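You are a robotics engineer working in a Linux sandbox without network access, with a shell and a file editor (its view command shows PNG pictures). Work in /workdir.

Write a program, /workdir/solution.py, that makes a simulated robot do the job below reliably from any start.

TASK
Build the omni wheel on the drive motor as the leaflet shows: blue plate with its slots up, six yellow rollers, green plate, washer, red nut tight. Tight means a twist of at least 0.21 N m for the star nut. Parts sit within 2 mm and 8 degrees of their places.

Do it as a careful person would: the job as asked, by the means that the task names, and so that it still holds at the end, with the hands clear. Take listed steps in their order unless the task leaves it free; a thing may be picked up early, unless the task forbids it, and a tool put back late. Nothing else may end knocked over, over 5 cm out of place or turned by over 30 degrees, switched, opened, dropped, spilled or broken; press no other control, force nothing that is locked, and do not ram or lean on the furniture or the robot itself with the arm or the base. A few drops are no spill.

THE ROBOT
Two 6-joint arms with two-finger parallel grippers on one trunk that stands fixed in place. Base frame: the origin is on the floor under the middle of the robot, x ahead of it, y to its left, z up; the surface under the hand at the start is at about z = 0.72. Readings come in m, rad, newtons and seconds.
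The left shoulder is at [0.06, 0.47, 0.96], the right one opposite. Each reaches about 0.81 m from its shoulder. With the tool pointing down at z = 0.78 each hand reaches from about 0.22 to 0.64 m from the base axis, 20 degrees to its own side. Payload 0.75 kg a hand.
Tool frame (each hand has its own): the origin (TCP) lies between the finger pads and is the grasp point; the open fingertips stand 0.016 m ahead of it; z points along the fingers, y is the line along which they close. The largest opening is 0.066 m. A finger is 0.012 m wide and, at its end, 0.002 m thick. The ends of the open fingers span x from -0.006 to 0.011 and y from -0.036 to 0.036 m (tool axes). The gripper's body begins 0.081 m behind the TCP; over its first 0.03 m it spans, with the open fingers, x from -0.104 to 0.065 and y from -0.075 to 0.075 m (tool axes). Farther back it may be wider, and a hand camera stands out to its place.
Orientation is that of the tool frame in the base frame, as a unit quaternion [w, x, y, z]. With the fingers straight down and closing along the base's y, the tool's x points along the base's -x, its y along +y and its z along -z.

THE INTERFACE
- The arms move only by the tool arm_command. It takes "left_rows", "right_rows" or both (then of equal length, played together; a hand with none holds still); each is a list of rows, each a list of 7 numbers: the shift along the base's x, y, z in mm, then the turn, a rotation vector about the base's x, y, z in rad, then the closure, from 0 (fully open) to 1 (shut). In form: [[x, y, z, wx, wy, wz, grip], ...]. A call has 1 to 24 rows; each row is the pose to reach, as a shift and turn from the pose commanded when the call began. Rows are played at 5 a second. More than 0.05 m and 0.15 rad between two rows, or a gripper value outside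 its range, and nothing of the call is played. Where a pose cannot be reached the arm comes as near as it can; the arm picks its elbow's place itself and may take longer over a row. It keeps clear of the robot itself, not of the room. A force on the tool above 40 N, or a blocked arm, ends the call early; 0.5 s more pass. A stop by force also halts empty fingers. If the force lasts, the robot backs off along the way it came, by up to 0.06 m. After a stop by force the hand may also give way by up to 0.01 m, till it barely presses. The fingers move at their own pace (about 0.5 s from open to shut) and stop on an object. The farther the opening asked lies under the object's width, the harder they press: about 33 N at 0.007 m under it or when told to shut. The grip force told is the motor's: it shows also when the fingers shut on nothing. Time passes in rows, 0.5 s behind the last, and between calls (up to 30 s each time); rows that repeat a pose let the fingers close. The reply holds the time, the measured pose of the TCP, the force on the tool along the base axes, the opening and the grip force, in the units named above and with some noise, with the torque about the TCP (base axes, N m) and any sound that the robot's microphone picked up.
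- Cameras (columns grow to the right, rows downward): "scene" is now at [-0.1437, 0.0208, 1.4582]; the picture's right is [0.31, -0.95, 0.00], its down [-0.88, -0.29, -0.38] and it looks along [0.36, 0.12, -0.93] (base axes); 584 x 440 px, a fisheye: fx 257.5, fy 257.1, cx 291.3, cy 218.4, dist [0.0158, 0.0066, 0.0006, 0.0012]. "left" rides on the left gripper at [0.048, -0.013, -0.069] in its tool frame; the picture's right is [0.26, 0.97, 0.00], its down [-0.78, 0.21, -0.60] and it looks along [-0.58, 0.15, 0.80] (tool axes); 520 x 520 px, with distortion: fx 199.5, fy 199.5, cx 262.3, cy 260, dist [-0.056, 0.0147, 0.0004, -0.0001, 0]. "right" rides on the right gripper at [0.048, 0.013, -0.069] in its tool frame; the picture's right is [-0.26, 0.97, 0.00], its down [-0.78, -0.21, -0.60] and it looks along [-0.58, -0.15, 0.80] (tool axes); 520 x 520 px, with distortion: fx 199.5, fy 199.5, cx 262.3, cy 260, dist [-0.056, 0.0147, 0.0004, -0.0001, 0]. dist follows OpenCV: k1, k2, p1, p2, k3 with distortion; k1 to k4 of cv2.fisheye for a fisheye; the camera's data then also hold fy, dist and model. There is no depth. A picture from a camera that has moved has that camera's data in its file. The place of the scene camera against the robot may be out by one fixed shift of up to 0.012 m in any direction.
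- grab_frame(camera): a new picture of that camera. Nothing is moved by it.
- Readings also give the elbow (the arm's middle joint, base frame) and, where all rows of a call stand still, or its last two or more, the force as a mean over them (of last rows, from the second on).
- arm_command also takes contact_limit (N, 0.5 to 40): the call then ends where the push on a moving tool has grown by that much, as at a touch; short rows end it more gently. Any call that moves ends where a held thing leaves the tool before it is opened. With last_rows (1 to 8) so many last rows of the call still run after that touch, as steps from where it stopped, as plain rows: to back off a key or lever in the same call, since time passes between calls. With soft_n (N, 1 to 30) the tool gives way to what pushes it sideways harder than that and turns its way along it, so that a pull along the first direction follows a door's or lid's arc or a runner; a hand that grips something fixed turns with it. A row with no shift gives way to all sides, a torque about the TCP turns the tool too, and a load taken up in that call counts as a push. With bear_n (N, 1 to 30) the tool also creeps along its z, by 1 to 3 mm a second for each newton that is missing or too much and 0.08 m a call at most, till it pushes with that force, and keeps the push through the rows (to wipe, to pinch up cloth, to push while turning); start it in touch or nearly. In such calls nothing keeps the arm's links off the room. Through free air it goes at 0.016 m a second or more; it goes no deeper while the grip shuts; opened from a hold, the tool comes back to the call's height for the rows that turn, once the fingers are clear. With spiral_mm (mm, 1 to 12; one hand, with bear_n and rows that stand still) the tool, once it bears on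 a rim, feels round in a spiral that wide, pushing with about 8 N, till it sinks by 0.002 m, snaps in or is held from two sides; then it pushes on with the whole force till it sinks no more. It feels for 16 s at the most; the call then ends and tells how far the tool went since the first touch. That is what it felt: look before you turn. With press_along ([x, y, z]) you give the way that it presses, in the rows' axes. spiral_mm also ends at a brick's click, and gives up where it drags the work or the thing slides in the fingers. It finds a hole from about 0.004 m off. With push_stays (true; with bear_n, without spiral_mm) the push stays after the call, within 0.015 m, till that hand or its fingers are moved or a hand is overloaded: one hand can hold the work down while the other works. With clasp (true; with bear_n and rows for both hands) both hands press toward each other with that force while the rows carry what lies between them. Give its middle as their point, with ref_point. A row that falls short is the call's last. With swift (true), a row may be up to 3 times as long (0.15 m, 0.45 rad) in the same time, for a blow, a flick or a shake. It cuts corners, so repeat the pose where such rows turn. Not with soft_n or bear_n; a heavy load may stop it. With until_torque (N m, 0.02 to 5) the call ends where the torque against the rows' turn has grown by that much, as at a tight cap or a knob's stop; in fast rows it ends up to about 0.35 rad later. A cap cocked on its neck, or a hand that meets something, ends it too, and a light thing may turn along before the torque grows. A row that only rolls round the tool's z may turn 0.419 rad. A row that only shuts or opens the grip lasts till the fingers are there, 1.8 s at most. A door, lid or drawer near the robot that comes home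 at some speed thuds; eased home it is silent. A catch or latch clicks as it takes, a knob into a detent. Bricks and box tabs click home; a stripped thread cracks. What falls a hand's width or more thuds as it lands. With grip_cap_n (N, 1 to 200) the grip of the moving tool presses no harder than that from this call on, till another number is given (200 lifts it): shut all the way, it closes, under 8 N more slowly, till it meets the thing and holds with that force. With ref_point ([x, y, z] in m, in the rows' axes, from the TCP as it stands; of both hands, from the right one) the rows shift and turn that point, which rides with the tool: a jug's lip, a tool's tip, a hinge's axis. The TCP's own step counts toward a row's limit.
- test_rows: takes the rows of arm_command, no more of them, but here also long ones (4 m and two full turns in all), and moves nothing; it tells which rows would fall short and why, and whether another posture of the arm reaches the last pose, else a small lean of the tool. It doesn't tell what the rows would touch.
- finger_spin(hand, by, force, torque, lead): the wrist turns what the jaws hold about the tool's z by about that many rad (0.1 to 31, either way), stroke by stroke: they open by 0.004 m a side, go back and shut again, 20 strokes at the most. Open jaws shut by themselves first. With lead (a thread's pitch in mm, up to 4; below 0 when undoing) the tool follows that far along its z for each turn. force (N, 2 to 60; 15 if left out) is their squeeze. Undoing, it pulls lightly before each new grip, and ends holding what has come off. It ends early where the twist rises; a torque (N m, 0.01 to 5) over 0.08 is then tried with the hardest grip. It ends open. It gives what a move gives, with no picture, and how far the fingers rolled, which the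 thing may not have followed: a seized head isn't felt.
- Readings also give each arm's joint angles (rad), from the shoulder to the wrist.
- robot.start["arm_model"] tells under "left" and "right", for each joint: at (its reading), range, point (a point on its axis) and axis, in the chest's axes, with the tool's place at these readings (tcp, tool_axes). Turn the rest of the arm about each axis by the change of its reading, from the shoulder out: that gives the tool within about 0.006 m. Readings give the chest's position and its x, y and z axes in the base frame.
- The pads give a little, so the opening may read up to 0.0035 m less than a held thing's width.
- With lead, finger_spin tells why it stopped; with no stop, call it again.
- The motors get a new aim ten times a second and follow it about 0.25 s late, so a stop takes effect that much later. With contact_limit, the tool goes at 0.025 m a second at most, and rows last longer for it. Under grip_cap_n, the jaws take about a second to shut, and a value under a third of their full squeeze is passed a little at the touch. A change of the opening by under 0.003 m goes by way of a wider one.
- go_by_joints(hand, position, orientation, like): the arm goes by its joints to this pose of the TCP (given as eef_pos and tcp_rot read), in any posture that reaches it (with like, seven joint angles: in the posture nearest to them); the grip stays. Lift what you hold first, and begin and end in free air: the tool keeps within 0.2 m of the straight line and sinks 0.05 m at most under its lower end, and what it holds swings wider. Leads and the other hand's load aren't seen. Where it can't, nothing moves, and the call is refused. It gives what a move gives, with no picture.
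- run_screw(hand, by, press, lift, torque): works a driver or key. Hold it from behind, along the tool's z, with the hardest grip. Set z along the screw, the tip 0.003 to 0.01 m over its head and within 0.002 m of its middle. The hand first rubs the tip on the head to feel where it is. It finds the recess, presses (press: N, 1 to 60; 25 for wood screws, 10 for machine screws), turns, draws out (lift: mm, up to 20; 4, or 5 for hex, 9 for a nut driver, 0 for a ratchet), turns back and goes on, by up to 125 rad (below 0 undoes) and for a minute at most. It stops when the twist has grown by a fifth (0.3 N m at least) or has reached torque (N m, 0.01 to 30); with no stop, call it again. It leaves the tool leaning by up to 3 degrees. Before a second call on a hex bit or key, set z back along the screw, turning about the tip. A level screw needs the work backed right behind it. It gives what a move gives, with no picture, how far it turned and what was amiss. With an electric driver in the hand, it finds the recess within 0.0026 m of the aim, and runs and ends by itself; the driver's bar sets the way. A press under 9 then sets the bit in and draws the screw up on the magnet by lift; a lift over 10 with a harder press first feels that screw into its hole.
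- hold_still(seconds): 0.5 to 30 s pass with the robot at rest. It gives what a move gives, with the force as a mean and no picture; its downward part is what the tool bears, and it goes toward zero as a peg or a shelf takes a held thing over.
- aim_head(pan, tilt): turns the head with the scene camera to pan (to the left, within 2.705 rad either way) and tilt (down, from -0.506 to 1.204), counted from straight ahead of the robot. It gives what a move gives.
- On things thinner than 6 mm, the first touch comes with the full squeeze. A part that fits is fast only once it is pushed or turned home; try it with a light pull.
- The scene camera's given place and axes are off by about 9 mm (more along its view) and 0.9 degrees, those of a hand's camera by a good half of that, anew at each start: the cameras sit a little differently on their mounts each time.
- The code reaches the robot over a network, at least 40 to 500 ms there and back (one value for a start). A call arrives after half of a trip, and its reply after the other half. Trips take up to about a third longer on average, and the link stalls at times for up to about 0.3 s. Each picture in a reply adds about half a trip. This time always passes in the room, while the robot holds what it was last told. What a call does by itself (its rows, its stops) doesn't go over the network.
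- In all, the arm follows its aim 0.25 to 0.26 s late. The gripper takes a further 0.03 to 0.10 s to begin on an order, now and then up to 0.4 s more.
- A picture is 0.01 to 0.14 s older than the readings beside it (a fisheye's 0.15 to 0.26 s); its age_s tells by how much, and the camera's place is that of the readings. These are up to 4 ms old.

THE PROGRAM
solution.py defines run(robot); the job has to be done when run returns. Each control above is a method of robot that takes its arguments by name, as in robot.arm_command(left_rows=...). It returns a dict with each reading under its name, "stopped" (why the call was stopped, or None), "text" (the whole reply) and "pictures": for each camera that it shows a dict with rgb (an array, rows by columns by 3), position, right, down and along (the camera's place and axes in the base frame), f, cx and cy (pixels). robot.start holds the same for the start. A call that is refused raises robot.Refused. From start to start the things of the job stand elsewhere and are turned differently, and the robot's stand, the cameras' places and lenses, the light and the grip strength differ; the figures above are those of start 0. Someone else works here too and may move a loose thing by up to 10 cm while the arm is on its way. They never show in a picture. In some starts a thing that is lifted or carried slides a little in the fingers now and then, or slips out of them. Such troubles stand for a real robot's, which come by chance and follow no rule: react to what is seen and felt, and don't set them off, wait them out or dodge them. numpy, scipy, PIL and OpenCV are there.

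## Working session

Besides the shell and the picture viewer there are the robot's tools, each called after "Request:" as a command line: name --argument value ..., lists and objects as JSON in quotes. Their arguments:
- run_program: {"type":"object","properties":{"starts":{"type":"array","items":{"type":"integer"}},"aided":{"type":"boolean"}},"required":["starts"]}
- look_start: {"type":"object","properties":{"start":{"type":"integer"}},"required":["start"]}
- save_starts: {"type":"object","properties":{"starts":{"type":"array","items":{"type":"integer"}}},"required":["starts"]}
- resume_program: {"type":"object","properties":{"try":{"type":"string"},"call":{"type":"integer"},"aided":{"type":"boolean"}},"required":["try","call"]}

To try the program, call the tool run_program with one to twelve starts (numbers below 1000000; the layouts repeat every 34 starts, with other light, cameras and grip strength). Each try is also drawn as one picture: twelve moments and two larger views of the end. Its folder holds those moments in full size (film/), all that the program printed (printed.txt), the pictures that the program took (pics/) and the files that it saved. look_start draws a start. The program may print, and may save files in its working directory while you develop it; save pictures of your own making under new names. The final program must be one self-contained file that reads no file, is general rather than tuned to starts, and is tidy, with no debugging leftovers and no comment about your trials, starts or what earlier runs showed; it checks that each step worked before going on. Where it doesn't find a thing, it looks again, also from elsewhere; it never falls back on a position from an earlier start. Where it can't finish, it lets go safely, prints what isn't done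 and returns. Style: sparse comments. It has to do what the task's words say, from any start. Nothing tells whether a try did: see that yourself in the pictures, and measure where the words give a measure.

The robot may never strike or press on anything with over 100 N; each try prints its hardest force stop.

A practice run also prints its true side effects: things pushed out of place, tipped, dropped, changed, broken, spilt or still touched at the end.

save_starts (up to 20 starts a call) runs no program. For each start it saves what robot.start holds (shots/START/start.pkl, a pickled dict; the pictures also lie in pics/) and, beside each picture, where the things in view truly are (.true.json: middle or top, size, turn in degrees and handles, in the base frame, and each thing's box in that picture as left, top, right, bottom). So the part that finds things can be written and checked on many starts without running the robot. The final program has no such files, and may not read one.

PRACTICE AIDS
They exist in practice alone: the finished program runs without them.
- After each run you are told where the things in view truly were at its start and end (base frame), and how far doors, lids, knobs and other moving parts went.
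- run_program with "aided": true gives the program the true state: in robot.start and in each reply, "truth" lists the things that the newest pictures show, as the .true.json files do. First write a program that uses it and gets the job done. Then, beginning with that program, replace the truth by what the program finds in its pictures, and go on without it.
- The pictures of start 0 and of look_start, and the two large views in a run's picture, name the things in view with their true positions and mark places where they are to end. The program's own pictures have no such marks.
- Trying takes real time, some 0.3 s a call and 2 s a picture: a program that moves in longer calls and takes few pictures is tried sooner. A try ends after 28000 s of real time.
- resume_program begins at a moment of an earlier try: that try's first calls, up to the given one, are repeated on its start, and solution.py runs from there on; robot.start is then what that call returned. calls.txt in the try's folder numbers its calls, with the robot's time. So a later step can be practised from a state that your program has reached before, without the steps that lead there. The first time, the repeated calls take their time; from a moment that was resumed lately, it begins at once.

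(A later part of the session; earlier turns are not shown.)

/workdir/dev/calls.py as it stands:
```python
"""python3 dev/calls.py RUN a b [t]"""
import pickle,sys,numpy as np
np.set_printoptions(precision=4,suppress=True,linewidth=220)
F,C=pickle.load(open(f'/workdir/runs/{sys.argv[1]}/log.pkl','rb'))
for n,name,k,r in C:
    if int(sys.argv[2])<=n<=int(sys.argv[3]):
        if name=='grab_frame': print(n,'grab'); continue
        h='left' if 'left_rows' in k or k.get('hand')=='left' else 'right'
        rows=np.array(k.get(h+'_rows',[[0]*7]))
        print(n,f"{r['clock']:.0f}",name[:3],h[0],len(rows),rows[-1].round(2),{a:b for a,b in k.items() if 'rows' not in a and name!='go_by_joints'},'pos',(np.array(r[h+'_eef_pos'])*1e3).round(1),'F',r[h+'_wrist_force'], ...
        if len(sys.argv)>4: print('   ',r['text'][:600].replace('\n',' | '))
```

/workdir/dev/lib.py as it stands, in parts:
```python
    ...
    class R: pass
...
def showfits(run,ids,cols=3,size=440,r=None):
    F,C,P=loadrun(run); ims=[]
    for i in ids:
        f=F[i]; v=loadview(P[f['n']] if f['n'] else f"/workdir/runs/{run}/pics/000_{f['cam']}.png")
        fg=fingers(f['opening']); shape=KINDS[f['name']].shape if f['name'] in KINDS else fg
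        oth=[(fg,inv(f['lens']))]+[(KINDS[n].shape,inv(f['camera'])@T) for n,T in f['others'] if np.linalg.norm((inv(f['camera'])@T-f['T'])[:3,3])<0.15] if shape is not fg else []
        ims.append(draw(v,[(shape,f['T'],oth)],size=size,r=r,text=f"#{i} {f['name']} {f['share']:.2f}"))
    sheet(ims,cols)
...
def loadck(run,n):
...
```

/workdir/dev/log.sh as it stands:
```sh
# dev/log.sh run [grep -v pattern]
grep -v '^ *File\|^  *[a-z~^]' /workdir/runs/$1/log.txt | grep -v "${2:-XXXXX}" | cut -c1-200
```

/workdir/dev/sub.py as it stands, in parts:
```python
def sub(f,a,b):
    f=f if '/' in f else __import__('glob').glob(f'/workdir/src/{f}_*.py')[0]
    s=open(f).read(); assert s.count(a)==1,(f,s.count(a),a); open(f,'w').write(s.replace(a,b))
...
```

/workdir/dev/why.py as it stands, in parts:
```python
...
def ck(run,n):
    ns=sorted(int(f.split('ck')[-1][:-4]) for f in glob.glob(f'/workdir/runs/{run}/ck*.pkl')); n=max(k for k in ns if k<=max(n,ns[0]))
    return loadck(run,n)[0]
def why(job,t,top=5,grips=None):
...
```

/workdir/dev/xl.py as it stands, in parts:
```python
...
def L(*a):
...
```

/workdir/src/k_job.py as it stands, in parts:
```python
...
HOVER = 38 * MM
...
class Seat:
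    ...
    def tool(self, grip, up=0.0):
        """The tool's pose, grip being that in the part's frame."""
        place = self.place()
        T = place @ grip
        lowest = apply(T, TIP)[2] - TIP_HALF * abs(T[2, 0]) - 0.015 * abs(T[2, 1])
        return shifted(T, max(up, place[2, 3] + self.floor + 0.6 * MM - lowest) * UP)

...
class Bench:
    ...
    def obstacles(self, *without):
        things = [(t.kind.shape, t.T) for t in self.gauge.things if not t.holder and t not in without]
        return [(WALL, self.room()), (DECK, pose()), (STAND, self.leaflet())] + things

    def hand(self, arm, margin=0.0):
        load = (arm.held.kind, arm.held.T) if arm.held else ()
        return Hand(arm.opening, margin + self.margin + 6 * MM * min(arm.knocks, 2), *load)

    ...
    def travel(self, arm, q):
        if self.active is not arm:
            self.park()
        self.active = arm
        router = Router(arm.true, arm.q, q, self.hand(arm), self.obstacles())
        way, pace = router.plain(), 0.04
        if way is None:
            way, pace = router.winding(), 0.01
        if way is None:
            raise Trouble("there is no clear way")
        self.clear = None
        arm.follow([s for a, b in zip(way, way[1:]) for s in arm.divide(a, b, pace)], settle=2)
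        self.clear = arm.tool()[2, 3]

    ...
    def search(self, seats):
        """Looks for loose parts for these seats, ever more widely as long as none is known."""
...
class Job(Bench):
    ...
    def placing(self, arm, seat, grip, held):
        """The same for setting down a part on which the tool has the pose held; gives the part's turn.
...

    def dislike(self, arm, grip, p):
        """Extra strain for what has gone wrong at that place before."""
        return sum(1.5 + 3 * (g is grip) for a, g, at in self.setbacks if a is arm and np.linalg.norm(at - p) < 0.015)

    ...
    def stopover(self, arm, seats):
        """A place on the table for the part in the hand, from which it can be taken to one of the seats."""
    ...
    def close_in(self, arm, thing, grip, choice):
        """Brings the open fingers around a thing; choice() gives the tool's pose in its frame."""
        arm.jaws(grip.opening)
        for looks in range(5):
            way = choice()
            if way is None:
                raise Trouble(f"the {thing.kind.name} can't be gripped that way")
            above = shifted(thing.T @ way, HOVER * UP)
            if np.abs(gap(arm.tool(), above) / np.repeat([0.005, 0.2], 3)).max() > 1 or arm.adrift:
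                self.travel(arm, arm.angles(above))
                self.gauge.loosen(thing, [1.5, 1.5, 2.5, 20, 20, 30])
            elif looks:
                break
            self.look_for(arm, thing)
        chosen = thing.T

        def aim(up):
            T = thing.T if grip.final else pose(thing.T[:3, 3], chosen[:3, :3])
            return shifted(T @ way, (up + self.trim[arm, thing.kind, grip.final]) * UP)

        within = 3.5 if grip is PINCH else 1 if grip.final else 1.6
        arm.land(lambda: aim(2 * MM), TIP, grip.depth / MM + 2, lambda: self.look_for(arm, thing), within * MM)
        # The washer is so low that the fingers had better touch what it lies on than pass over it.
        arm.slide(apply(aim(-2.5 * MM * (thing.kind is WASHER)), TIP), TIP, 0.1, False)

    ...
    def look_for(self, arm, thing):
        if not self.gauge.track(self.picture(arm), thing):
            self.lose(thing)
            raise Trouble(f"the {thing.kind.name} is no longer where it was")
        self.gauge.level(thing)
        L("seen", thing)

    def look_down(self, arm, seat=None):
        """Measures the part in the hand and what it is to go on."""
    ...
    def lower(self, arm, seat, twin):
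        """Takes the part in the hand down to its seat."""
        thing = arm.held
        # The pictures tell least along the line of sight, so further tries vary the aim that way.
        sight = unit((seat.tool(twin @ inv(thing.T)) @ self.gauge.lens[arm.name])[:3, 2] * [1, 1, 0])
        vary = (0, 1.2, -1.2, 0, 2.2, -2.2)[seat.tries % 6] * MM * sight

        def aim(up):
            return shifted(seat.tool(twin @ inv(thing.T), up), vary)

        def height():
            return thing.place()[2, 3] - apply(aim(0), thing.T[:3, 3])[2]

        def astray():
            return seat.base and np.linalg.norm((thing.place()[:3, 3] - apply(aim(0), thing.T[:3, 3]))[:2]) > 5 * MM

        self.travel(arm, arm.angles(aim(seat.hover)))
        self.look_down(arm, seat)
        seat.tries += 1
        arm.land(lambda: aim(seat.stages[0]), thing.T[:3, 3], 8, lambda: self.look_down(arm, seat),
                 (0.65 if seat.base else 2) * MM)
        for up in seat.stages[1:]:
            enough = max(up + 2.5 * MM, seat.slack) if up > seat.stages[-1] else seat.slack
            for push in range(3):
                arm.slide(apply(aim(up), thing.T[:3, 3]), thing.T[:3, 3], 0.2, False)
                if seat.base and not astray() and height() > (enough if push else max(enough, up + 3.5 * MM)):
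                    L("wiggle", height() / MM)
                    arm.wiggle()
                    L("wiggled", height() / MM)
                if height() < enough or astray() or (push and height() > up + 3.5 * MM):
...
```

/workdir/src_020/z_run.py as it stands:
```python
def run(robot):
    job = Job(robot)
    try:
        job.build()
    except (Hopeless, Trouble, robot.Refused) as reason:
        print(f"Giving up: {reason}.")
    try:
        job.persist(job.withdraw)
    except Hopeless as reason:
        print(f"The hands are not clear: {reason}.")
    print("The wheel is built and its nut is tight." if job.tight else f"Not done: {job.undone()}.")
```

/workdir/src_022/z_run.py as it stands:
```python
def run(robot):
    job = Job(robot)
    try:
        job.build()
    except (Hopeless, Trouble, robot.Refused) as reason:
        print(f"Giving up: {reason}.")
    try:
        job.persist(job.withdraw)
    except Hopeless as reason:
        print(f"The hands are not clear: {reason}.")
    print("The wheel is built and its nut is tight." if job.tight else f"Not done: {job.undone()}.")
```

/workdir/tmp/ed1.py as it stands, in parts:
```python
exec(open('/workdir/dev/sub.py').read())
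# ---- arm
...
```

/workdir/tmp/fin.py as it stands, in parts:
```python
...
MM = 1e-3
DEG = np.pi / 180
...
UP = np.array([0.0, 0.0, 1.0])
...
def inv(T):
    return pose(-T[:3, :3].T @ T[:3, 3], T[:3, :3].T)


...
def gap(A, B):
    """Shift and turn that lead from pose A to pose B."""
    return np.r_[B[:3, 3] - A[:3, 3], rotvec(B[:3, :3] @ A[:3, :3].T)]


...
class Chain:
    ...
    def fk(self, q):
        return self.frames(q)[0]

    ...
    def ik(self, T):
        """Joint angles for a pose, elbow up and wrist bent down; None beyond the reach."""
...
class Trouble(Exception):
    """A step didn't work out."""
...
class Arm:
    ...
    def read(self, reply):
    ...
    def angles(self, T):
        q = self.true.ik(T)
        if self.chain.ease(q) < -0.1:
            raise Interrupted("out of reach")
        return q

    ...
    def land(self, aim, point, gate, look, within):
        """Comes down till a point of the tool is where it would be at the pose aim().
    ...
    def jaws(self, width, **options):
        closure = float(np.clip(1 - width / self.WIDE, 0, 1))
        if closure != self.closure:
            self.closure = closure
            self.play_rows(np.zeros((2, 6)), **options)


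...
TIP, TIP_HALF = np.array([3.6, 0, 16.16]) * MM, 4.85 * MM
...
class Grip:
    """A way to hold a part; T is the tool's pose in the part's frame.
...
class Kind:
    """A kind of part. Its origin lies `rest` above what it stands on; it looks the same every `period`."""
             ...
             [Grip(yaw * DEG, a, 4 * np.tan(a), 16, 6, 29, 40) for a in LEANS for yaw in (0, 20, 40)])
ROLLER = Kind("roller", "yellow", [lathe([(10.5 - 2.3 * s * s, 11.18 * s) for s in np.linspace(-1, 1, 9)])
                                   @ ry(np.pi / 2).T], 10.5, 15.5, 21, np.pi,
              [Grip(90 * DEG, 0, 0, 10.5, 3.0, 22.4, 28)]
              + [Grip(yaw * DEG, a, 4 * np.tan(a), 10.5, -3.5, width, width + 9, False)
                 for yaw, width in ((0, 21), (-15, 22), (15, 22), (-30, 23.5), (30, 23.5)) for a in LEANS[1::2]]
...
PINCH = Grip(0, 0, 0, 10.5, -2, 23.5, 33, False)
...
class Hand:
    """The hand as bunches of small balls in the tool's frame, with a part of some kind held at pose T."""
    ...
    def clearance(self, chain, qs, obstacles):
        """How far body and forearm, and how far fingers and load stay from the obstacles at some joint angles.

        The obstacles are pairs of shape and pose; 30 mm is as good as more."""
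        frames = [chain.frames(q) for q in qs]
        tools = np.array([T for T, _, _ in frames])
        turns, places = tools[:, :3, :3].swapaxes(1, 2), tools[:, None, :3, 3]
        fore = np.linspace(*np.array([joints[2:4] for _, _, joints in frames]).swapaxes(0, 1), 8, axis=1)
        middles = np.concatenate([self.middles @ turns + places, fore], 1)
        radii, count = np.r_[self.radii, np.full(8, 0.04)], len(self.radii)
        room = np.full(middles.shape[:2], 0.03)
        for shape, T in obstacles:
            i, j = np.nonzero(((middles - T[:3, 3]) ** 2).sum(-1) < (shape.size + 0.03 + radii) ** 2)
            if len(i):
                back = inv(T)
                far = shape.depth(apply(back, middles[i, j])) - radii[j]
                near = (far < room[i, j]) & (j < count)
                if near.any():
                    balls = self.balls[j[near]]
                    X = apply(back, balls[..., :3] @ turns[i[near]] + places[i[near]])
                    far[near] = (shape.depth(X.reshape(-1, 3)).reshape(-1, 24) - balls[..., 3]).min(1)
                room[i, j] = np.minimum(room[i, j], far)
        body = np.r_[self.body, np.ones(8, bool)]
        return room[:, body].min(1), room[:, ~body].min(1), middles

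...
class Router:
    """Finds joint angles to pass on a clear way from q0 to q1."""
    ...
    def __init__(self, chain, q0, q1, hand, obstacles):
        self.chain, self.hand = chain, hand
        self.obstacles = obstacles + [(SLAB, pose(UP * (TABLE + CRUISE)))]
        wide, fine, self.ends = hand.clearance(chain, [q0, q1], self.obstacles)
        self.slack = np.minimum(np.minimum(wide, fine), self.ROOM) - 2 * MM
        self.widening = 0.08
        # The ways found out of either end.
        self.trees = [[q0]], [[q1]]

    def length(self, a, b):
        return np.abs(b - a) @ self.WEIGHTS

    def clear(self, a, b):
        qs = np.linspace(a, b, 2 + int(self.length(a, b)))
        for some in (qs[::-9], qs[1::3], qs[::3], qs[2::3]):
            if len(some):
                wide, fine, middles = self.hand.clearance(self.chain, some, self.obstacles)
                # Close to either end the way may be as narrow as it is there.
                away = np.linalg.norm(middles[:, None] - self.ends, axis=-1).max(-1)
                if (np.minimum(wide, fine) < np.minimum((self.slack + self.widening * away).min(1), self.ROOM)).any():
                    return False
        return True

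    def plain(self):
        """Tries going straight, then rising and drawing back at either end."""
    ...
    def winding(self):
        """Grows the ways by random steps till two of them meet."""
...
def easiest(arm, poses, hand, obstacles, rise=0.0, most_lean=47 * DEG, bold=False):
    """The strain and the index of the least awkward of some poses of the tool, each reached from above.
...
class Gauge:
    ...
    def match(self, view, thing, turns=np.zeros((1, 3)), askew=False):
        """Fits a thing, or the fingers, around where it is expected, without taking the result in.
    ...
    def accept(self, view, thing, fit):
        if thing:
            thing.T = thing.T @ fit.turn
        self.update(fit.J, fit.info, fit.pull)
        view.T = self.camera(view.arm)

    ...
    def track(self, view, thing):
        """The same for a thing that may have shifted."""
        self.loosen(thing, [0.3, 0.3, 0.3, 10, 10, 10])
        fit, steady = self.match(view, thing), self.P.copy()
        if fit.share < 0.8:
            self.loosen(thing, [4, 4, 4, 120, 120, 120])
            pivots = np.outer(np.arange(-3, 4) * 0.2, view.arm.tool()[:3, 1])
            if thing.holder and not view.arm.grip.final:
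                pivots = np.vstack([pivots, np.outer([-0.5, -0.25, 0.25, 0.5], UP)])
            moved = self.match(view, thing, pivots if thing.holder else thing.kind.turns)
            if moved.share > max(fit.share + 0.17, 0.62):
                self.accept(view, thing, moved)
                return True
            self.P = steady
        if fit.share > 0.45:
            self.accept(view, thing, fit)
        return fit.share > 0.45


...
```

```bash
cd /workdir && sh dev/log.sh 029_start123 "checkpoint\|choose" | cut -c1-200 | awk '$1>=128 && $1<=166'; python3 dev/calls.py 029_start123 152 153 t | cut -c1-900;  python3 dev/calls.py 029_start123 160 160 t | cut -c1-900; python3 dev/calls.py 029_start123 163 172 | cut -c1-200
```

```text
 128   231   slide [1.2, -1.0, -1.7] extra [-1.2, 1.3, 0.0] err [-0.6, 0.5, 0.0] | q-pred [0.0, 0.8, 0.1, 0.1, -3.5, 0.3] pred [0, 4, 0, 1, -4, -1]
 129   232 closed 0.0213 27.7
 130   234   follow l err [0.1, -0.2, -1.3, 0.1, 0.2, 0.4] half [4.8, 10.4, 9.0, 2.4, 1.9, 1.4] bend 1.56
 131      fit#67 roller pic 131 share 0.85 n 24 odd 2 blur 2.1 d [-0.0, 0.9, -0.1, -1.2, 0.3, 1.5]
 131   234 held [-0.3, -0.4, -0.3, -1.6, -2.2, 0.8] roller@[398.7, 124.5, 775.2] yaw 55.5 tilt 2.2 | err [4.7, 4.5, -0.8] yaw 0.5 tilt 11
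 132   238   follow l err [0.3, -0.4, 1.7, -0.1, -0.3, 0.2] half [4.8, 10.4, 9.0, 2.4, 1.9, 1.4] bend 0.81
 133      fit#68 roller pic 133 share 0.60 n 17 odd 0 blur 0.7 d [0.0, -0.1, 0.1, -0.1, 0.2, -0.2]
 133      fit#69 roller pic 133 share 0.60 n 17 odd 0 blur 8.1 d [0.1, -0.2, 0.6, -0.4, 0.5, -0.7]
 133   238 held [-0.2, -0.4, -0.3, -1.7, -2.3, 0.6] roller@[485.9, -48.9, 847.5] yaw 59.9 tilt 0.2 | err [5.9, 5.1, -1.5] yaw 0.9 tilt 32
 133      fit#70 motor pic 133 share 0.70 n 132 odd 8 blur 1.9 d [1.1, 2.3, -1.9, -0.2, 0.0, 0.2]
 133      fit#71 blue plate pic 133 share 0.80 n 196 odd 3 blur 1.3 d [-0.2, -0.2, -0.9, 0.1, -0.2, -0.0]
 133      fit#72 blue plate pic 133 share 0.82 n 202 odd 0 blur 8.1 d [-0.1, -0.1, -0.8, 0.7, -0.4, -0.2]
 134   241   follow l err [-0.6, -0.5, 1.7, -0.1, -0.1, -0.2] half [4.7, 10.5, 9.0, 2.2, 1.9, 1.4] bend 0.83
 135   242   slide [0.5, 0.7, -7.7] extra [0.1, 0.0, -0.2] err [-0.2, 0.3, -1.3] | q-pred [-0.0, 1.3, 1.6, 0.8, -1.1, 0.9] pred [2, 10, 8, 6, -18, -7]
 136      fit#73 roller pic 136 share 0.44 n 9 odd 0 blur 0.7 d [0.1, -0.1, 0.0, -0.0, 0.0, 0.3]
 136      fit#74 roller pic 136 share 0.91 n 18 odd 3 blur 8.1 d [0.6, -2.2, 5.5, 5.1, 0.2, -3.6]
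 136   242 held [-2.8, 1.7, 5.3, 1.4, 2.2, -2.5] roller@[488.8, -50.1, 819.7] yaw 59.7 tilt 4.6 | err [9.8, 1.9, -6.3] yaw 1.7 tilt 31
 136      fit#75 motor pic 136 share 0.69 n 152 odd 2 blur 0.4 d [-0.3, 0.2, 0.1, -0.1, 0.0, -0.2]
 136      fit#76 blue plate pic 136 share 0.77 n 225 odd 2 blur 0.9 d [-0.1, 0.1, -0.4, -0.3, 0.5, 0.3]
 136      fit#77 blue plate pic 136 share 0.78 n 229 odd 0 blur 9.7 d [-0.1, 0.1, -0.5, -0.2, 0.6, 0.4]
 136   242 gate [-4.1, 1.2, 5.0, 1.7, -6.3, 0.2]
 137   246   follow l err [1.0, 1.4, -1.3, 0.3, -0.1, 0.1] half [5.1, 10.6, 9.0, 2.1, 1.9, 1.6] bend 0.91
 138   247   slide [-1.1, -1.3, -4.7] extra [0.3, 0.4, -0.3] err [0.1, 0.7, -0.5] | q-pred [0.5, 0.1, 1.2, 0.9, 0.5, 7.6] pred [-2, 8, 0, 4, -7, -11]
 139      fit#78 roller pic 139 share 1.00 n 19 odd 1 blur 1.4 d [-0.4, -0.0, 1.5, -2.5, -0.2, 0.8]
 139   247 held [-3.0, 1.1, 6.4, 0.5, -0.2, -1.7] roller@[486.3, -48.9, 823.8] yaw 59.5 tilt 1.7 | err [10.3, 2.1, -7.2] yaw 0.5 tilt 36
 139      fit#79 motor pic 139 share 0.75 n 147 odd 2 blur 0.8 d [0.1, -0.5, -0.3, 0.2, -0.1, 0.1]
 139      fit#80 blue plate pic 139 share 0.80 n 226 odd 3 blur 0.9 d [-0.2, -0.1, -0.4, 0.8, -0.1, 0.0]
 139   247 gate [-1.8, 0.1, 0.3, -0.0, 3.4, -0.0]
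 140   250   follow l err [0.2, 0.1, 0.4, -0.0, -0.1, 0.2] half [5.5, 10.5, 8.9, 1.8, 2.0, 1.6] bend 0.87
 141   251   slide [-0.4, 0.1, -6.5] extra [-0.2, -0.4, 0.1] err [0.9, -0.6, 1.2] | q-pred [0.5, 0.9, -4.8, 0.3, 1.4, 5.2] pred [0, 9, 5, 5, -12, -8]
 142      fit#81 roller pic 142 share 1.00 n 20 odd 1 blur 1.0 d [-0.1, -0.2, 1.2, -1.2, 0.5, 0.3]
 142   251 held [-2.9, 0.7, 6.9, -0.4, -1.2, -1.8] roller@[485.8, -49.7, 825.3] yaw 60.1 tilt 0.8 | err [11.8, 1.3, -7.7] yaw 2.1 tilt 33
 142      fit#82 motor pic 142 share 0.69 n 136 odd 1 blur 0.5 d [-0.2, 0.0, 0.0, 0.1, -0.0, -0.1]
 142      fit#83 blue plate pic 142 share 0.79 n 221 odd 1 blur 0.8 d [0.0, 0.2, 0.1, -0.4, 0.2, 0.0]
 142      fit#84 blue plate pic 142 share 0.80 n 224 odd 0 blur 9.0 d [0.0, 0.2, 0.1, 0.2, -4.5, 1.5]
 142   251 gate [-1.0, 1.0, -0.3, -0.1, 1.1, -0.3]
 143   253   slide [-1.4, 1.5, -5.1] extra [0.8, 0.4, 0.1] err [0.6, 0.3, 0.1] | q-pred [0.6, 0.3, -0.8, 1.7, 0.4, -1.1] pred [0, 0, 18, 9, -17, -11]
 144   254   slide [-0.8, 0.0, -3.3] extra [1.0, 0.9, -0.6] err [0.6, -0.3, 0.5] | q-pred [-0.0, 1.1, -3.7, -0.9, 1.4, 2.4] pred [0, 2, 7, 4, -10, -6]
 144   254 landed [-0.6, 0.3, -0.5, -0.0, 1.1, -0.2]
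 145   255   slide [-0.7, 0.3, -7.1] extra [0.3, 0.3, -0.4] err [0.6, 0.5, 1.1] | q-pred [0.6, -3.1, 3.6, 1.8, -2.9, -2.1] pred [0, 8, 10, 11, -17, -14]
 146   257   slide [-0.6, -0.5, -6.9] extra [1.1, 0.3, 0.2] err [2.2, -1.3, 4.9] | q-pred [0.5, -6.0, 0.6, 7.6, -7.9, -2.4] pred [0, 12, 0, 6, -10, -8]
 146   257 wiggle 4.914921173864828
 147   262 wiggled 0.5866056578983647
 147   262 down 0.5866056578983647
 148   263   follow l err [-0.0, -0.3, 0.1, -0.2, -0.0, 0.1] half [5.5, 10.5, 9.1, 1.7, 1.9, 3.4] bend 0.90
 148   263 trouble the roller doesn't go down
 150   266   follow l err [-0.7, 0.4, -7.1, 0.3, 0.6, 0.3] half [5.5, 10.5, 9.1, 1.7, 1.9, 3.4] bend 0.88
 152   274   follow l err [-1.5, -0.4, -1.3, -0.1, 0.1, -0.0] half [5.5, 10.5, 9.1, 1.7, 1.9, 3.4] bend 0.73
 153      fit#85 roller pic 153 share 0.45 n 12 odd 1 blur 0.9 d [-0.1, 0.2, 0.4, -0.1, -0.1, -0.1]
 153      fit#86 roller pic 153 share 0.92 n 26 odd 3 blur 7.5 d [-0.0, 2.4, -7.4, -1.9, -0.7, 0.5]
 153   274 held [-0.4, -0.2, 0.2, -1.3, -2.7, -0.7] roller@[480.2, -47.6, 851.1] yaw -121.6 tilt 0.1 | err [5.2, 3.4, -3.9] yaw -0.6 tilt 35
 153      fit#87 motor pic 153 share 0.75 n 43 odd 1 blur 1.0 d [0.5, 0.0, -0.7, -0.1, 0.1, 0.1]
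 153      fit#88 blue plate pic 153 share 0.53 n 30 odd 3 blur 0.7 d [-0.2, -0.7, 0.1, 0.4, -0.2, -0.5]
 153      fit#89 blue plate pic 153 share 0.85 n 48 odd 1 blur 5.6 d [-0.4, -0.9, -0.6, 0.5, 0.1, 5.2]
 153   274 trouble out of reach
 156   285   follow l err [2.7, 1.3, 0.3, -0.1, 0.0, 0.4] half [5.5, 10.5, 9.0, 1.7, 2.0, 3.3] bend 0.80
 157      fit#90 roller pic 157 share 0.59 n 16 odd 0 blur 0.7 d [0.1, 0.1, 0.0, 0.4, 0.1, -0.2]
 157      fit#91 roller pic 157 share 0.59 n 16 odd 0 blur 8.0 d [0.1, 0.0, 0.1, -0.2, 0.0, -0.6]
 157   285 held [-0.6, 0.0, 0.2, -1.1, -2.3, -0.8] roller@[488.1, -43.4, 847.0] yaw 65.1 tilt 0.6 | err [6.1, 3.6, -4.0] yaw 0.1 tilt 32
 157      fit#92 motor pic 157 share 0.82 n 155 odd 8 blur 1.5 d [0.1, -0.7, -0.8, -0.4, 0.1, -0.1]
 157      fit#93 blue plate pic 157 share 0.81 n 191 odd 1 blur 1.8 d [0.3, -0.3, 0.0, 0.7, 0.1, 0.2]
 158   287   follow l err [-0.4, -0.2, -0.4, 0.1, -0.2, -0.3] half [5.5, 10.5, 9.1, 1.7, 1.9, 3.3] bend 0.81
 159   288   slide [0.2, 0.4, -5.6] extra [-0.3, -0.4, -0.0] err [-0.3, -0.7, 0.9] | q-pred [-0.7, 0.3, -3.4, 1.0, 3.2, -1.0] pred [0, 7, 6, 5, -12, -8]
 160      fit#94 roller pic 160 share 0.44 n 9 odd 0 blur 0.7 d [0.0, -0.1, -0.3, 0.0, -0.0, 0.1]
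 160      fit#95 roller pic 160 share 1.00 n 20 odd 3 blur 8.0 d [0.0, -2.2, 6.0, -6.6, -1.4, -2.6]
 160   288 held [-3.5, 1.0, 6.2, 0.2, 1.8, -2.3] roller@[489.9, -47.9, 822.1] yaw 64.8 tilt 1.9 | err [10.9, 2.1, -6.9] yaw 0.8 tilt 32
 160      fit#96 motor pic 160 share 0.66 n 151 odd 3 blur 0.4 d [0.0, 0.4, -0.1, -0.3, -0.2, 0.1]
 160      fit#97 blue plate pic 160 share 0.75 n 210 odd 1 blur 0.9 d [-0.1, -0.0, -0.4, 0.4, -0.2, 0.0]
 160      fit#98 blue plate pic 160 share 0.76 n 214 odd 0 blur 9.4 d [-0.2, -0.1, -0.5, 0.0, 0.2, 0.3]
 160   288 trouble out of reach
 162   292   follow l err [-1.1, 0.6, -7.3, 0.3, 0.5, 0.2] half [5.4, 10.5, 9.1, 1.7, 1.9, 3.3] bend 0.79
 162   292 stopover 4.269337077725451 0 [ 0.2987 -0.0509  0.7305]
 164   299   follow l err [-1.4, -0.4, -3.0, 0.3, 0.1, -0.2] half [5.4, 10.5, 9.1, 1.7, 1.9, 3.3] bend 1.02
 165      fit#99 roller pic 165 share 0.50 n 13 odd 1 blur 1.1 d [-0.1, 0.1, 0.9, 0.2, 0.1, 0.8]
 165      fit#100 roller pic 165 share 1.00 n 28 odd 2 blur 7.7 d [-0.2, 2.1, -6.3, 0.5, -1.7, 1.3]
 165   299 held [-2.1, 0.1, 0.5, -0.1, 2.5, -0.2] roller@[297.8, -51.5, 771.6] yaw 177.7 tilt 0.1 | err [6.8, 3.5, -3.4] yaw -0.3 tilt 17
 165   299 trouble out of reach
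152 274 arm l 9 [ -3.37   2.34 -78.58   0.25  -0.09  -0.39   1.  ] {} pos [465.4 -41.8 867. ] F [1.9, -2.4, 1.6] T [0.09, 0.07, -0.01] open 0.0212 26.5 
    clock: 274.2 | left_eef_pos: [0.4654, -0.0418, 0.867] | left_tcp_rot: [0.071, 0.936, -0.232, 0.253] | left_wrist_force: [1.9, -2.4, 1.6] | left_mean force: [1.89, -2.04, 1.76] | left_ft_torque: [0.09, 0.07, -0.01] | left_opening: 0.0212 | left_grip_force: 26.5 | left_joint angles: [0.969, 0.873, 0.0, 0.927, -0.293, 0.876, -2.525] | left_elbow: [0.2149, 0.2479, 1.1115] | right_eef_pos: [0.2682, -0.4711, 1.0008] | right_tcp_rot: [0.004, 0.002, 1.0, 0.001] | right_wrist_force: [0.7, -0.1, 0.1] | right_mean force: [0.24, 0.11, -0.1] | right_ft_torque: [-0.02, 0.05, 0.04] | right_opening: 0.0655 | right_grip_force: 0.1 | right_join
153 grab
160 grab
163 298 arm l 24 [-184.94   -1.46  -93.01   -0.49    0.93    1.83    1.  ] {} pos [293.1 -46.  792.4] F [1.6, -2.0, 0.7] T [0.11, 0.01, -0.09] open 0.0212 27.4 
164 299 arm l 2 [0. 0. 0. 0. 0. 0. 1.] {} pos [292.5 -45.7 791.6] F [0.2, -2.2, 0.9] T [0.08, -0.02, -0.05] open 0.0212 26.9 
165 grab
166 301 hol r 1 [0 0 0 0 0 0 0] {'seconds': 0.5} pos [ 268.2 -471.2 1000.8] F [0.1, -0.1, 0.0] T [0.0, 0.04, 0.0] open 0.0655 0.1 
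167 306 arm l 24 [187.06   7.95  74.95   0.46  -0.84  -1.84   1.  ] {} pos [476.1 -41.4 867.9] F [1.9, -1.4, 1.9] T [0.1, 0.08, -0.01] open 0.0212 27.4 
168 grab
169 309 arm l 6 [ -5.92  -4.95 -18.5   -0.    -0.01  -0.02   1.  ] {} pos [474.3 -42.3 849.2] F [1.9, -1.2, 2.5] T [0.06, 0.07, -0.02] open 0.0212 26.9 
170 310 arm l 3 [-0.12 -0.14 -6.44  0.    0.    0.    1.  ] {} pos [474.4 -42.4 842. ] F [1.0, -1.2, 3.2] T [0.07, 0.08, -0.03] open 0.0212 26.5 
171 grab
172 312 hol r 1 [0 0 0 0 0 0 0] {'seconds': 0.5} pos [ 268.2 -471.2 1000.8] F [0.8, -0.2, -0.2] T [-0.01, -0.01, 0.01] open 0.0655 0.2 
```

```bash
cd /workdir && cat > tmp/l123.py <<'E'
exec(open('/workdir/dev/why.py').read())
showfits('029_start123',[68,73,74,78,85,86],3,440,70)
E
python3 tmp/l123.py
```

```text
(no output)
```

View /workdir/tmp/a.png

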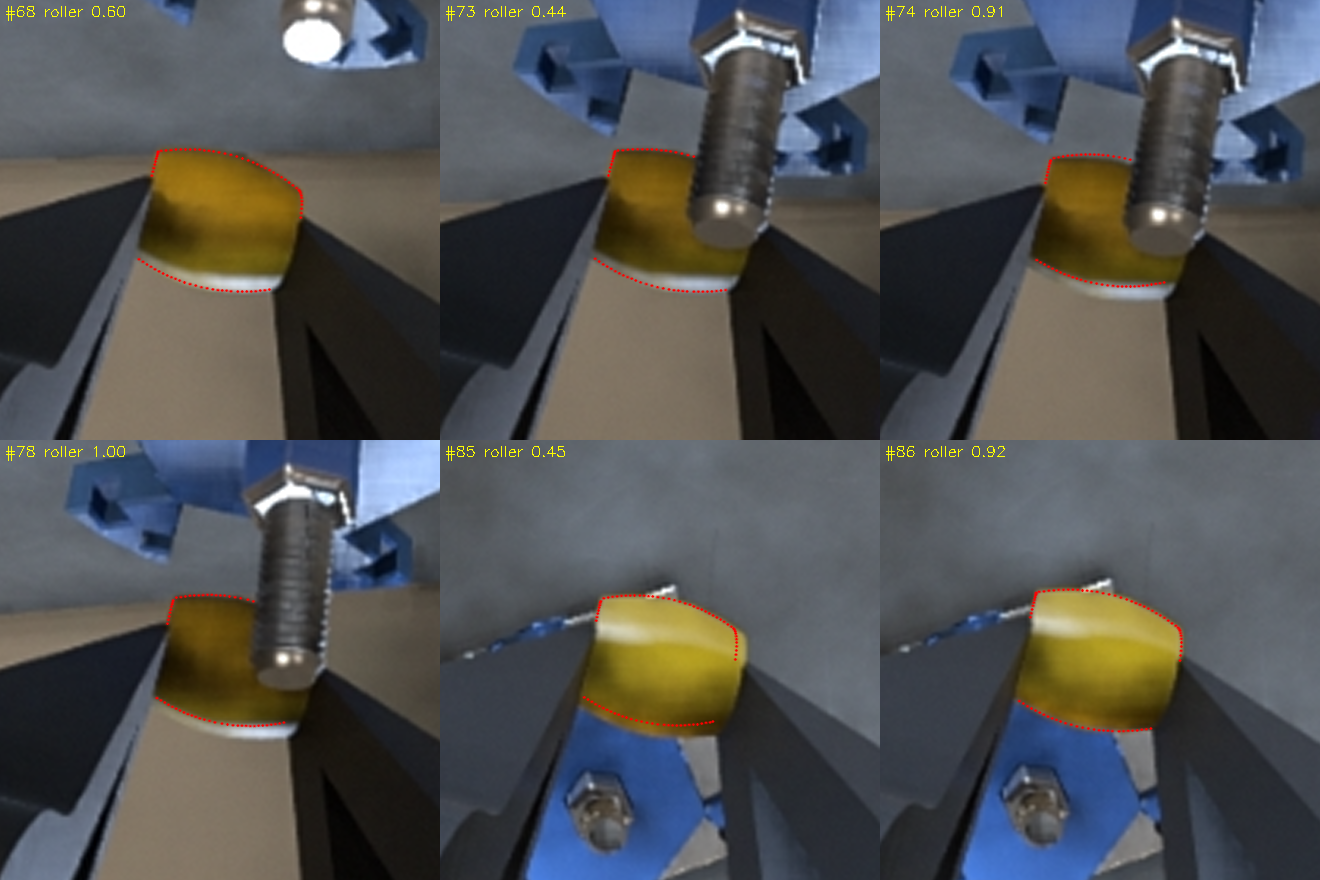

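```bash
cd /workdir && cat > tmp/hs.py <<'E'
import glob,re,numpy as np
rows=[]
for f in sorted(glob.glob('/workdir/runs/02[3-9]_*/log.txt')):
    prev=None; final=None
    for l in open(f):
        m=re.search(r'plan (\w+) (\w[\w ]*)@.* tilt \d+ (\d+) (\w+)$',l)
        if m: final=(m[2]=='roller' and m[3]=='0'); prev=None
        m=re.search(r'^\s*(\d+).*held \[([^\]]*)\] roller@.*err \[([^\]]*)\]',l)
        if m and final:
            h=np.array(eval(m[2])); e=np.array(eval(m[3]))
            if prev is not None and np.linalg.norm((h-prev[0])[:3])>1.5: print(f[14:-8],m[1],prev[0][:3],'->',h[:3],'err',prev[1],'->',e)
            prev=(h,e); rows.append(h)
rows=np.array(rows); print(len(rows),np.percentile(rows[:,:3],[0.5,5,50,95,99.5],axis=0))
E
python3 tmp/hs.py; sed -n '/^def colour_edges/,/^def plain_edges/p' src/d_fit.py; grep -n "def colour" -A22 src/b_view.py
```

```text
023_start38 190 [-0.4 -0.2  0.8] -> [-0.5  0.4  2.9] err [ 1.   3.4 -0.7] -> [0.9 3.6 0.7]
023_start55 308 [ 0.8 -0.   0.1] -> [-1.6  0.1  0.5] err [-1.2  6.2 -2.2] -> [-1.2  6.8 -2.2]
023_start57 151 [1.2 0.3 0.9] -> [1.  0.1 2.7] err [-8.6 -2.1 -1.1] -> [-8.7 -3.8 -1.3]
029_start113 119 [1.2 0.1 0.1] -> [ 1.4 -0.6  3.6] err [-6.3  2.8 -1.1] -> [-6.8  2.4  0.8]
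029_start116 452 [ 1.1 -0.2  0.9] -> [1.7 0.5 2.7] err [-0.3  1.8 -1.6] -> [-1.9  2.6 -0.6]
029_start116 466 [0.9 0.3 3.6] -> [3.2 0.2 3.4] err [-2.6  2.8 -2.7] -> [-2.6  2.1 -2.3]
029_start123 136 [-0.2 -0.4 -0.3] -> [-2.8  1.7  5.3] err [ 5.9  5.1 -1.5] -> [ 9.8  1.9 -6.3]
029_start123 153 [-2.9  0.7  6.9] -> [-0.4 -0.2  0.2] err [11.8  1.3 -7.7] -> [ 5.2  3.4 -3.9]
029_start123 160 [-0.6  0.   0.2] -> [-3.5  1.   6.2] err [ 6.1  3.6 -4. ] -> [10.9  2.1 -6.9]
029_start123 165 [-3.5  1.   6.2] -> [-2.1  0.1  0.5] err [10.9  2.1 -6.9] -> [ 6.8  3.5 -3.4]
029_start123 171 [-2.4  0.1  0.8] -> [-4.8  0.9  8. ] err [ 7.2  3.3 -3.4] -> [12.7  1.8 -9.1]
029_start123 176 [-4.8  0.9  8. ] -> [-0.5 -0.   0.4] err [12.7  1.8 -9.1] -> [ 6.   3.2 -4.2]
029_start123 183 [-0.6  0.   0.6] -> [-2.2  0.8  7. ] err [ 7.1  3.7 -4.1] -> [12.   1.6 -7.3]
029_start123 187 [-2.2  0.8  7. ] -> [-0.8 -0.3  0.6] err [12.   1.6 -7.3] -> [ 7.3  3.3 -3.9]
029_start123 193 [-0.6 -0.4  0.5] -> [-2.9  1.7  4.9] err [ 6.9  3.5 -3.2] -> [10.3  3.3 -7. ]
029_start123 198 [-2.9  1.7  4.9] -> [-1.7 -0.  -0.3] err [10.3  3.3 -7. ] -> [ 6.   3.4 -3.3]
029_start126 87 [0.6 0.4 0.6] -> [ 2.3 -0.2  1. ] err [-9.6  0.5 -0.8] -> [-10.3   0.3  -0.3]
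029_start126 158 [ 0.9  0.2 -0.2] -> [ 0.1 -0.3  2.6] err [-10.9   1.1  -1.6] -> [-9.6  0.  -3.1]
029_start135 291 [ 0.7  0.  -0.2] -> [1.3 0.4 2.3] err [ 0.2 -0.8 -2. ] -> [-1.3  0.2 -3.2]
762 [[-3.     -0.7195 -1.0195]
 [-1.6    -0.4    -0.5   ]
 [ 0.6     0.      0.5   ]
 [ 2.1     0.4     2.2   ]
 [ 3.8     0.9195  6.239 ]]
def colour_edges(view, colour, uv, normal, span):
    """Offsets along the normals to where the colour ends, and how sure each is."""
    steps = np.arange(-span - 2, span + 2.01, 0.5)
    v = view.sample(view.colour(colour), uv[:, None] + steps[:, None] * normal[:, None])
    drop = (v[:, :-8] + v[:, 2:-6] - v[:, 6:-2] - v[:, 8:]) / 2
    steps = steps[4:-4]
    best = np.argmax(drop * np.exp(-0.5 * (steps / (1.2 * span)) ** 2), 1)
    sure = drop[np.arange(len(uv)), best]
    offset = steps[best]
    fine = np.arange(-2.5, 2.51, 0.5)
    for _ in range(2):
        c = view.sample(view.rgb, uv[:, None] + (offset[:, None] + fine)[..., None] * normal[:, None])
        inner, outer = c[:, :2].mean(1), c[:, -2:].mean(1)
        across = inner - outer
        share = ((c - outer[:, None]) * across[:, None]).sum(-1) / ((across * across).sum(-1)[:, None] + 1)
        offset = offset + np.clip(np.clip(share, 0, 1).sum(1) * 0.5 - 2.75, -1.2, 1.2)
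    return offset, ramp(sure, 0.2, 0.5)


def plain_edges(view, uv, normal, span):
73:    def colour(self, name):
74-        """How much each pixel looks like the plastic of that colour, 0 to 1."""
75-        if name not in self.maps:
76-            rgb = cv2.GaussianBlur(self.balanced(), (0, 0), 0.6)
77-            middle, width, pale, full = HUES[name]
78-            off = wrap(cv2.cvtColor(rgb, cv2.COLOR_RGB2HSV)[..., 0] - middle, 360)
79-            strength = (rgb.max(-1) - rgb.min(-1)) / (rgb.max(-1) + 12)
80-            if name == "yellow":
81-                # Wood is more orange and paler.
82-                strength = strength + 0.012 * np.minimum(off + 11, 15)
83-            self.maps[name] = (ramp(np.abs(off), width + 8, width) * ramp(strength, pale, full)).astype(np.float32)
84-        return self.maps[name]
85-
86-    def slopes(self):
87-        """Gradients of the brightness, relative to it."""
88-        if "slopes" not in self.maps:
89-            grey = cv2.GaussianBlur(np.log(self.rgb.mean(-1) + 30), (0, 0), 0.9)
90-            self.maps["slopes"] = np.dstack(np.gradient(grey)[::-1])
91-        return self.maps["slopes"]
92-
93-    def balanced(self):
94-        """The picture with the colour cast taken out, going by its greyish parts."""
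95-        if "balanced" not in self.maps:
```

```bash
cd /workdir && cat dev/sub.py && cat > tmp/ed.py <<'E'
exec(open('/workdir/dev/sub.py').read())
sub('g','''        """How far body and forearm, and how far fingers and load stay from the obstacles at some joint angles.
''','''        """How far body and forearm, and how far fingers and load stay from each obstacle at some joint angles.
''')
sub('g','''        room = np.full(middles.shape[:2], 0.03)
        for shape, T in obstacles:
''','''        rooms = np.full((len(obstacles), *middles.shape[:2]), 0.03)
        for room, (shape, T) in zip(rooms, obstacles):
''')
sub('g','near = (far < room[i, j]) & (j < count)','near = (far < 0.03) & (j < count)')
sub('g','room[i, j] = np.minimum(room[i, j], far)','room[i, j] = np.minimum(far, 0.03)')
sub('g','return room[:, body].min(1), room[:, ~body].min(1), middles','return rooms[..., body].min(-1).T, rooms[..., ~body].min(-1).T, middles')
sub('g','''        self.widening = 0.08
        # The ways found out of either end.
        self.trees = [[q0]], [[q1]]
''','''        self.widening = 0.08
        # The ways found out of either end.
        self.trees = [[q0]], [[q1]]

    def find(self):
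        """A way and the pace for it, which is slow if the way is narrow."""
        way = self.plain()
        if way:
            return way, 0.04
        self.slack = np.minimum(self.slack, np.maximum(self.slack.min(1, keepdims=True), 2 * MM))
        self.trees = [tree[:1] for tree in self.trees]
        return self.plain() or self.winding(), 0.01
''')
sub('g','''                # Close to either end the way may be as narrow as it is there.
                away = np.linalg.norm(middles[:, None] - self.ends, axis=-1).max(-1)
''','''                # Close to either end an obstacle may come as near as it is there.
                away = np.linalg.norm(middles[:, None] - self.ends, axis=-1).max(-1, keepdims=True)
''')
sub('k','''        router = Router(arm.true, arm.q, q, self.hand(arm), self.obstacles())
        way, pace = router.plain(), 0.04
        if way is None:
            way, pace = router.winding(), 0.01
''','''        way, pace = Router(arm.true, arm.q, q, self.hand(arm), self.obstacles()).find()
        L("route", way and len(way), pace)
''')
sub('h','''            if thing.holder and not view.arm.grip.final:
                pivots = np.vstack([pivots, np.outer([-0.5, -0.25, 0.25, 0.5], UP)])
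            moved = self.match(view, thing, pivots if thing.holder else thing.kind.turns)
            if moved.share > max(fit.share + 0.17, 0.62):
                self.accept(view, thing, moved)
                return True
            self.P = steady
''','''            by_ends = thing.holder and view.arm.grip is BY_ENDS
            if by_ends:
                pivots = np.zeros((1, 3))
            elif thing.holder and not view.arm.grip.final:
                pivots = np.vstack([pivots, np.outer([-0.5, -0.25, 0.25, 0.5], UP)])
            moved = self.match(view, thing, pivots if thing.holder else thing.kind.turns)
            if moved.share > max(fit.share + 0.17, 0.62):
                if by_ends and (moved.T - fit.T)[2, 3] > 4 * MM:
                    # Glare along an edge makes a roller seem farther off than the fingers could hold it.
                    self.P = steady
                else:
                    self.accept(view, thing, moved)
                return True
            self.P = steady
''')
sub('f','''ROLLER = Kind("roller"''','''BY_ENDS = Grip(90 * DEG, 0, 0, 10.5, 3.0, 22.4, 28)
ROLLER = Kind("roller"''')
sub('f','''              [Grip(90 * DEG, 0, 0, 10.5, 3.0, 22.4, 28)]
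''','''              [BY_ENDS]
''')
sub('k','''        within = 3.5 if grip is PINCH else 1 if grip.final else 1.6
        arm.land(lambda: aim(2 * MM), TIP, grip.depth / MM + 2, lambda: self.look_for(arm, thing), within * MM)
''','''        # A finger that came down on a roller's end would tip it up.
        if grip is BY_ENDS and easiest(arm, [aim(2 * MM)], Hand(34 * MM), self.obstacles(thing), HOVER)[0] < np.inf:
            arm.jaws(34 * MM)
        within = 3.5 if grip is PINCH else 1 if grip.final else 1.6
        arm.land(lambda: aim(2 * MM), TIP, grip.depth / MM + 2, lambda: self.look_for(arm, thing), within * MM)
        arm.jaws(grip.opening)
''')
sub('k','''        thing = arm.held
        # The pictures tell least''','''        thing, planned = arm.held, arm.held.T
        # The pictures tell least''')
sub('k','''        self.travel(arm, arm.angles(aim(seat.hover)))
        self.look_down(arm, seat)
        seat.tries += 1
        arm.land(lambda: aim(seat.stages[0]), thing.T[:3, 3], 8, lambda: self.look_down(arm, seat),
                 (0.65 if seat.base else 2) * MM)
''','''        def look():
            self.look_down(arm, seat)
            if np.linalg.norm(gap(planned, thing.T)[3:]) > 0.2:
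                raise Trouble(f"the {thing.kind.name} has turned in the fingers")

        self.travel(arm, arm.angles(aim(seat.hover)))
        look()
        seat.tries += 1
        arm.land(lambda: aim(seat.stages[0]), thing.T[:3, 3], 8, look, (0.65 if seat.base else 2) * MM)
''')
E
python3 tmp/ed.py && diff -r src src_029 | wc -l; cat dev/mk.sh; sed -n 1,200p dev/devhead.py 2>/dev/null | head -5; ls dev
```

```text
def sub(f,a,b):
    f=f if '/' in f else __import__('glob').glob(f'/workdir/src/{f}_*.py')[0]
    s=open(f).read(); assert s.count(a)==1,(f,s.count(a),a); open(f,'w').write(s.replace(a,b))
def cut(f,a,b,new):
    """replace from a up to (not including) b; b=None: to the end"""
    f=f if '/' in f else __import__('glob').glob(f'/workdir/src/{f}_*.py')[0]
    s=open(f).read(); i=s.index(a); j=s.index(b,i) if b else len(s); open(f,'w').write(s[:i]+new+s[j:])
96
# dev/mk.sh [exp.py|-] [runfolder call]
cd /workdir; cat $(ls src/*.py | grep -v z_run) dev/xl.py > solution.py
if [ -n "$1" ] && [ "$1" != "-" ]; then cat $1 >> solution.py; fi
if [ -n "$2" ]; then python3 -c "
import base64,zlib;print('_RESUME=($3,',base64.b64encode(zlib.compress(open('runs/$2/ck$3.pkl','rb').read())),')')" >> solution.py; else echo "_RESUME=None" >> solution.py; fi
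python3 -m py_compile solution.py; date
ba8.py
bias.py
calls.py
cam.py
close.py
downs.py
exp008.py
fake.py
final.py
hard.py
hard2.py
lib.py
log.sh
mclimb.py
mk.sh
par.sh
parts.py
plan.py
reach.py
stat.py
sub.py
tunetest.py
why.py
xl.py
xlib.py
```

```bash
cd /workdir && cat > tmp/ed.py <<'E'
exec(open('/workdir/dev/sub.py').read())
sub('k','''            if np.linalg.norm(gap(planned, thing.T)[3:]) > 0.2:
                raise Trouble''','''            if np.linalg.norm(gap(planned, thing.T)[3:]) > 0.15 and not self.has_room(arm, aim(0), arm.opening, seat.base):
                raise Trouble''')
sub('k','''easiest(arm, [aim(2 * MM)], Hand(34 * MM), self.obstacles(thing), HOVER)[0] < np.inf:''','''self.has_room(arm, aim(2 * MM), 34 * MM, thing):''')
sub('k','''    def dislike(self''','''    def has_room(self, arm, T, opening, touched):
        """Whether the hand can come down to the pose T, touching no more than one thing."""
        return easiest(arm, [T], Hand(opening), self.obstacles(touched), HOVER, 60 * DEG)[0] < np.inf

    def dislike(self''')
E
python3 tmp/ed.py; cat src/z_run.py; cat > tmp/rt.py <<'E'
exec(open('/workdir/dev/why.py').read())
from collections import Counter
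cnt=Counter(); ts=[]
for run in sorted(glob.glob('/workdir/runs/029_*')):
    run=os.path.basename(run)
    for n in sorted(int(f.split('ck')[-1][:-4]) for f in glob.glob(f'/workdir/runs/{run}/ck*.pkl')):
        job=loadck(run,n)[0]; a=job.active
        if a is None or not a.held: continue
        goals=[]
        if job.plan and a.grip.final and job.plan.kind is a.held.kind:
            _,tw=job.placing(a,job.plan,a.grip,inv(a.held.T))
            if tw is not None: goals.append(a.true.ik(job.plan.tool(tw@inv(a.held.T),job.plan.hover)))
        if not goals:
            s,tw=job.stopover(a,[]); goals.append(a.true.ik(s.tool(tw@inv(a.held.T),s.hover)))
        for q in goals:
            t=time.time(); R=Router(a.true,a.q,q,job.hand(a),job.obstacles()); sl=R.slack.min(1); way,pace=R.find(); t=time.time()-t; ts.append(t)
            cnt[way and len(way),pace]+=1
            if pace<0.04 or '111' in run: print(run,n,a.held.kind.name,way and len(way),pace,round(t,1),sl*1e3,[(a.true.fk(w)[:3,3]*1e3).round().tolist() for w in way or []],flush=True)
print(cnt,np.mean(ts),max(ts))
E
time python3 tmp/rt.py
```

```text
def run(robot):
    job = Job(robot)
    try:
        job.build()
    except Exception as reason:
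        print(f"Giving up: {reason}.")
    try:
        job.persist(job.withdraw)
    except Exception as reason:
        print(f"The hands are not clear: {reason}.")
    print("The wheel is built and its nut is tight." if job.tight else f"Not done: {job.undone()}.")
029_start104 215 roller 4 0.01 1.5 [-0.8397 16.    ] [[555.0, -77.0, 776.0], [355.0, -77.0, 801.0], [379.0, 4.0, 865.0], [406.0, 45.0, 865.0]]
029_start111 47 roller 3 0.04 0.1 [-31.4004   6.3019] [[512.0, 202.0, 765.0], [512.0, 202.0, 835.0], [334.0, 33.0, 780.0]]
029_start111 50 roller 4 0.04 0.4 [-34.3351   0.0786] [[504.0, 224.0, 766.0], [488.0, 176.0, 836.0], [302.0, 59.0, 806.0], [302.0, 59.0, 781.0]]
029_start111 53 roller 3 0.04 0.1 [-48.8939   0.3019] [[476.0, 239.0, 763.0], [334.0, 218.0, 805.0], [334.0, 218.0, 780.0]]
029_start111 82 blue plate 3 0.04 0.1 [10.9859  2.8499] [[428.0, 15.0, 790.0], [444.0, 171.0, 944.0], [444.0, 171.0, 874.0]]
Counter({(3, 0.04): 97, (2, 0.04): 20, (4, 0.04): 19, (4, 0.01): 1, (5, 0.04): 1}) 0.10320836046467656 1.453352451324463/workdir/src/i_scene.py:74: RuntimeWarning: divide by zero encountered in log
  c = np.log(view.sample(view.rgb, view.pixels(X)) + 15)
numpy/lib/_function_base_impl.py:1305: RuntimeWarning: invalid value encountered in subtract
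  out[tuple(slice1)] = (f[tuple(slice4)] - f[tuple(slice2)]) / (2. * ax_dx)
numpy/lib/_function_base_impl.py:1334: RuntimeWarning: invalid value encountered in subtract
  out[tuple(slice1)] = (f[tuple(slice2)] - f[tuple(slice3)]) / dx_n

real	0m19.288s
user	0m18.104s
sys	0m0.479s
```

```bash
cd /workdir && grep -n "self.rgb =" src/b_view.py; awk 'length>120' src/*.py | grep -v "L(" ; sh dev/mk.sh -
```

```text
12:        self.rgb = np.asarray(pic["rgb"], np.float32)
            if np.linalg.norm(gap(planned, thing.T)[3:]) > 0.15 and not self.has_room(arm, aim(0), arm.opening, seat.base):
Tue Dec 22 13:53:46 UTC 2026
```

```bash
cd /workdir && cat > tmp/ed.py <<'E'
exec(open('/workdir/dev/sub.py').read())
sub('k','''            if np.linalg.norm(gap(planned, thing.T)[3:]) > 0.15 and not self.has_room(arm, aim(0), arm.opening, seat.base):
''','''            turned = np.linalg.norm(gap(planned, thing.T)[3:]) > 0.15
            if turned and not self.has_room(arm, aim(0), arm.opening, seat.base):
''')
E
python3 tmp/ed.py; sh dev/mk.sh -
```

```text
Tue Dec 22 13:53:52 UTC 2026
```

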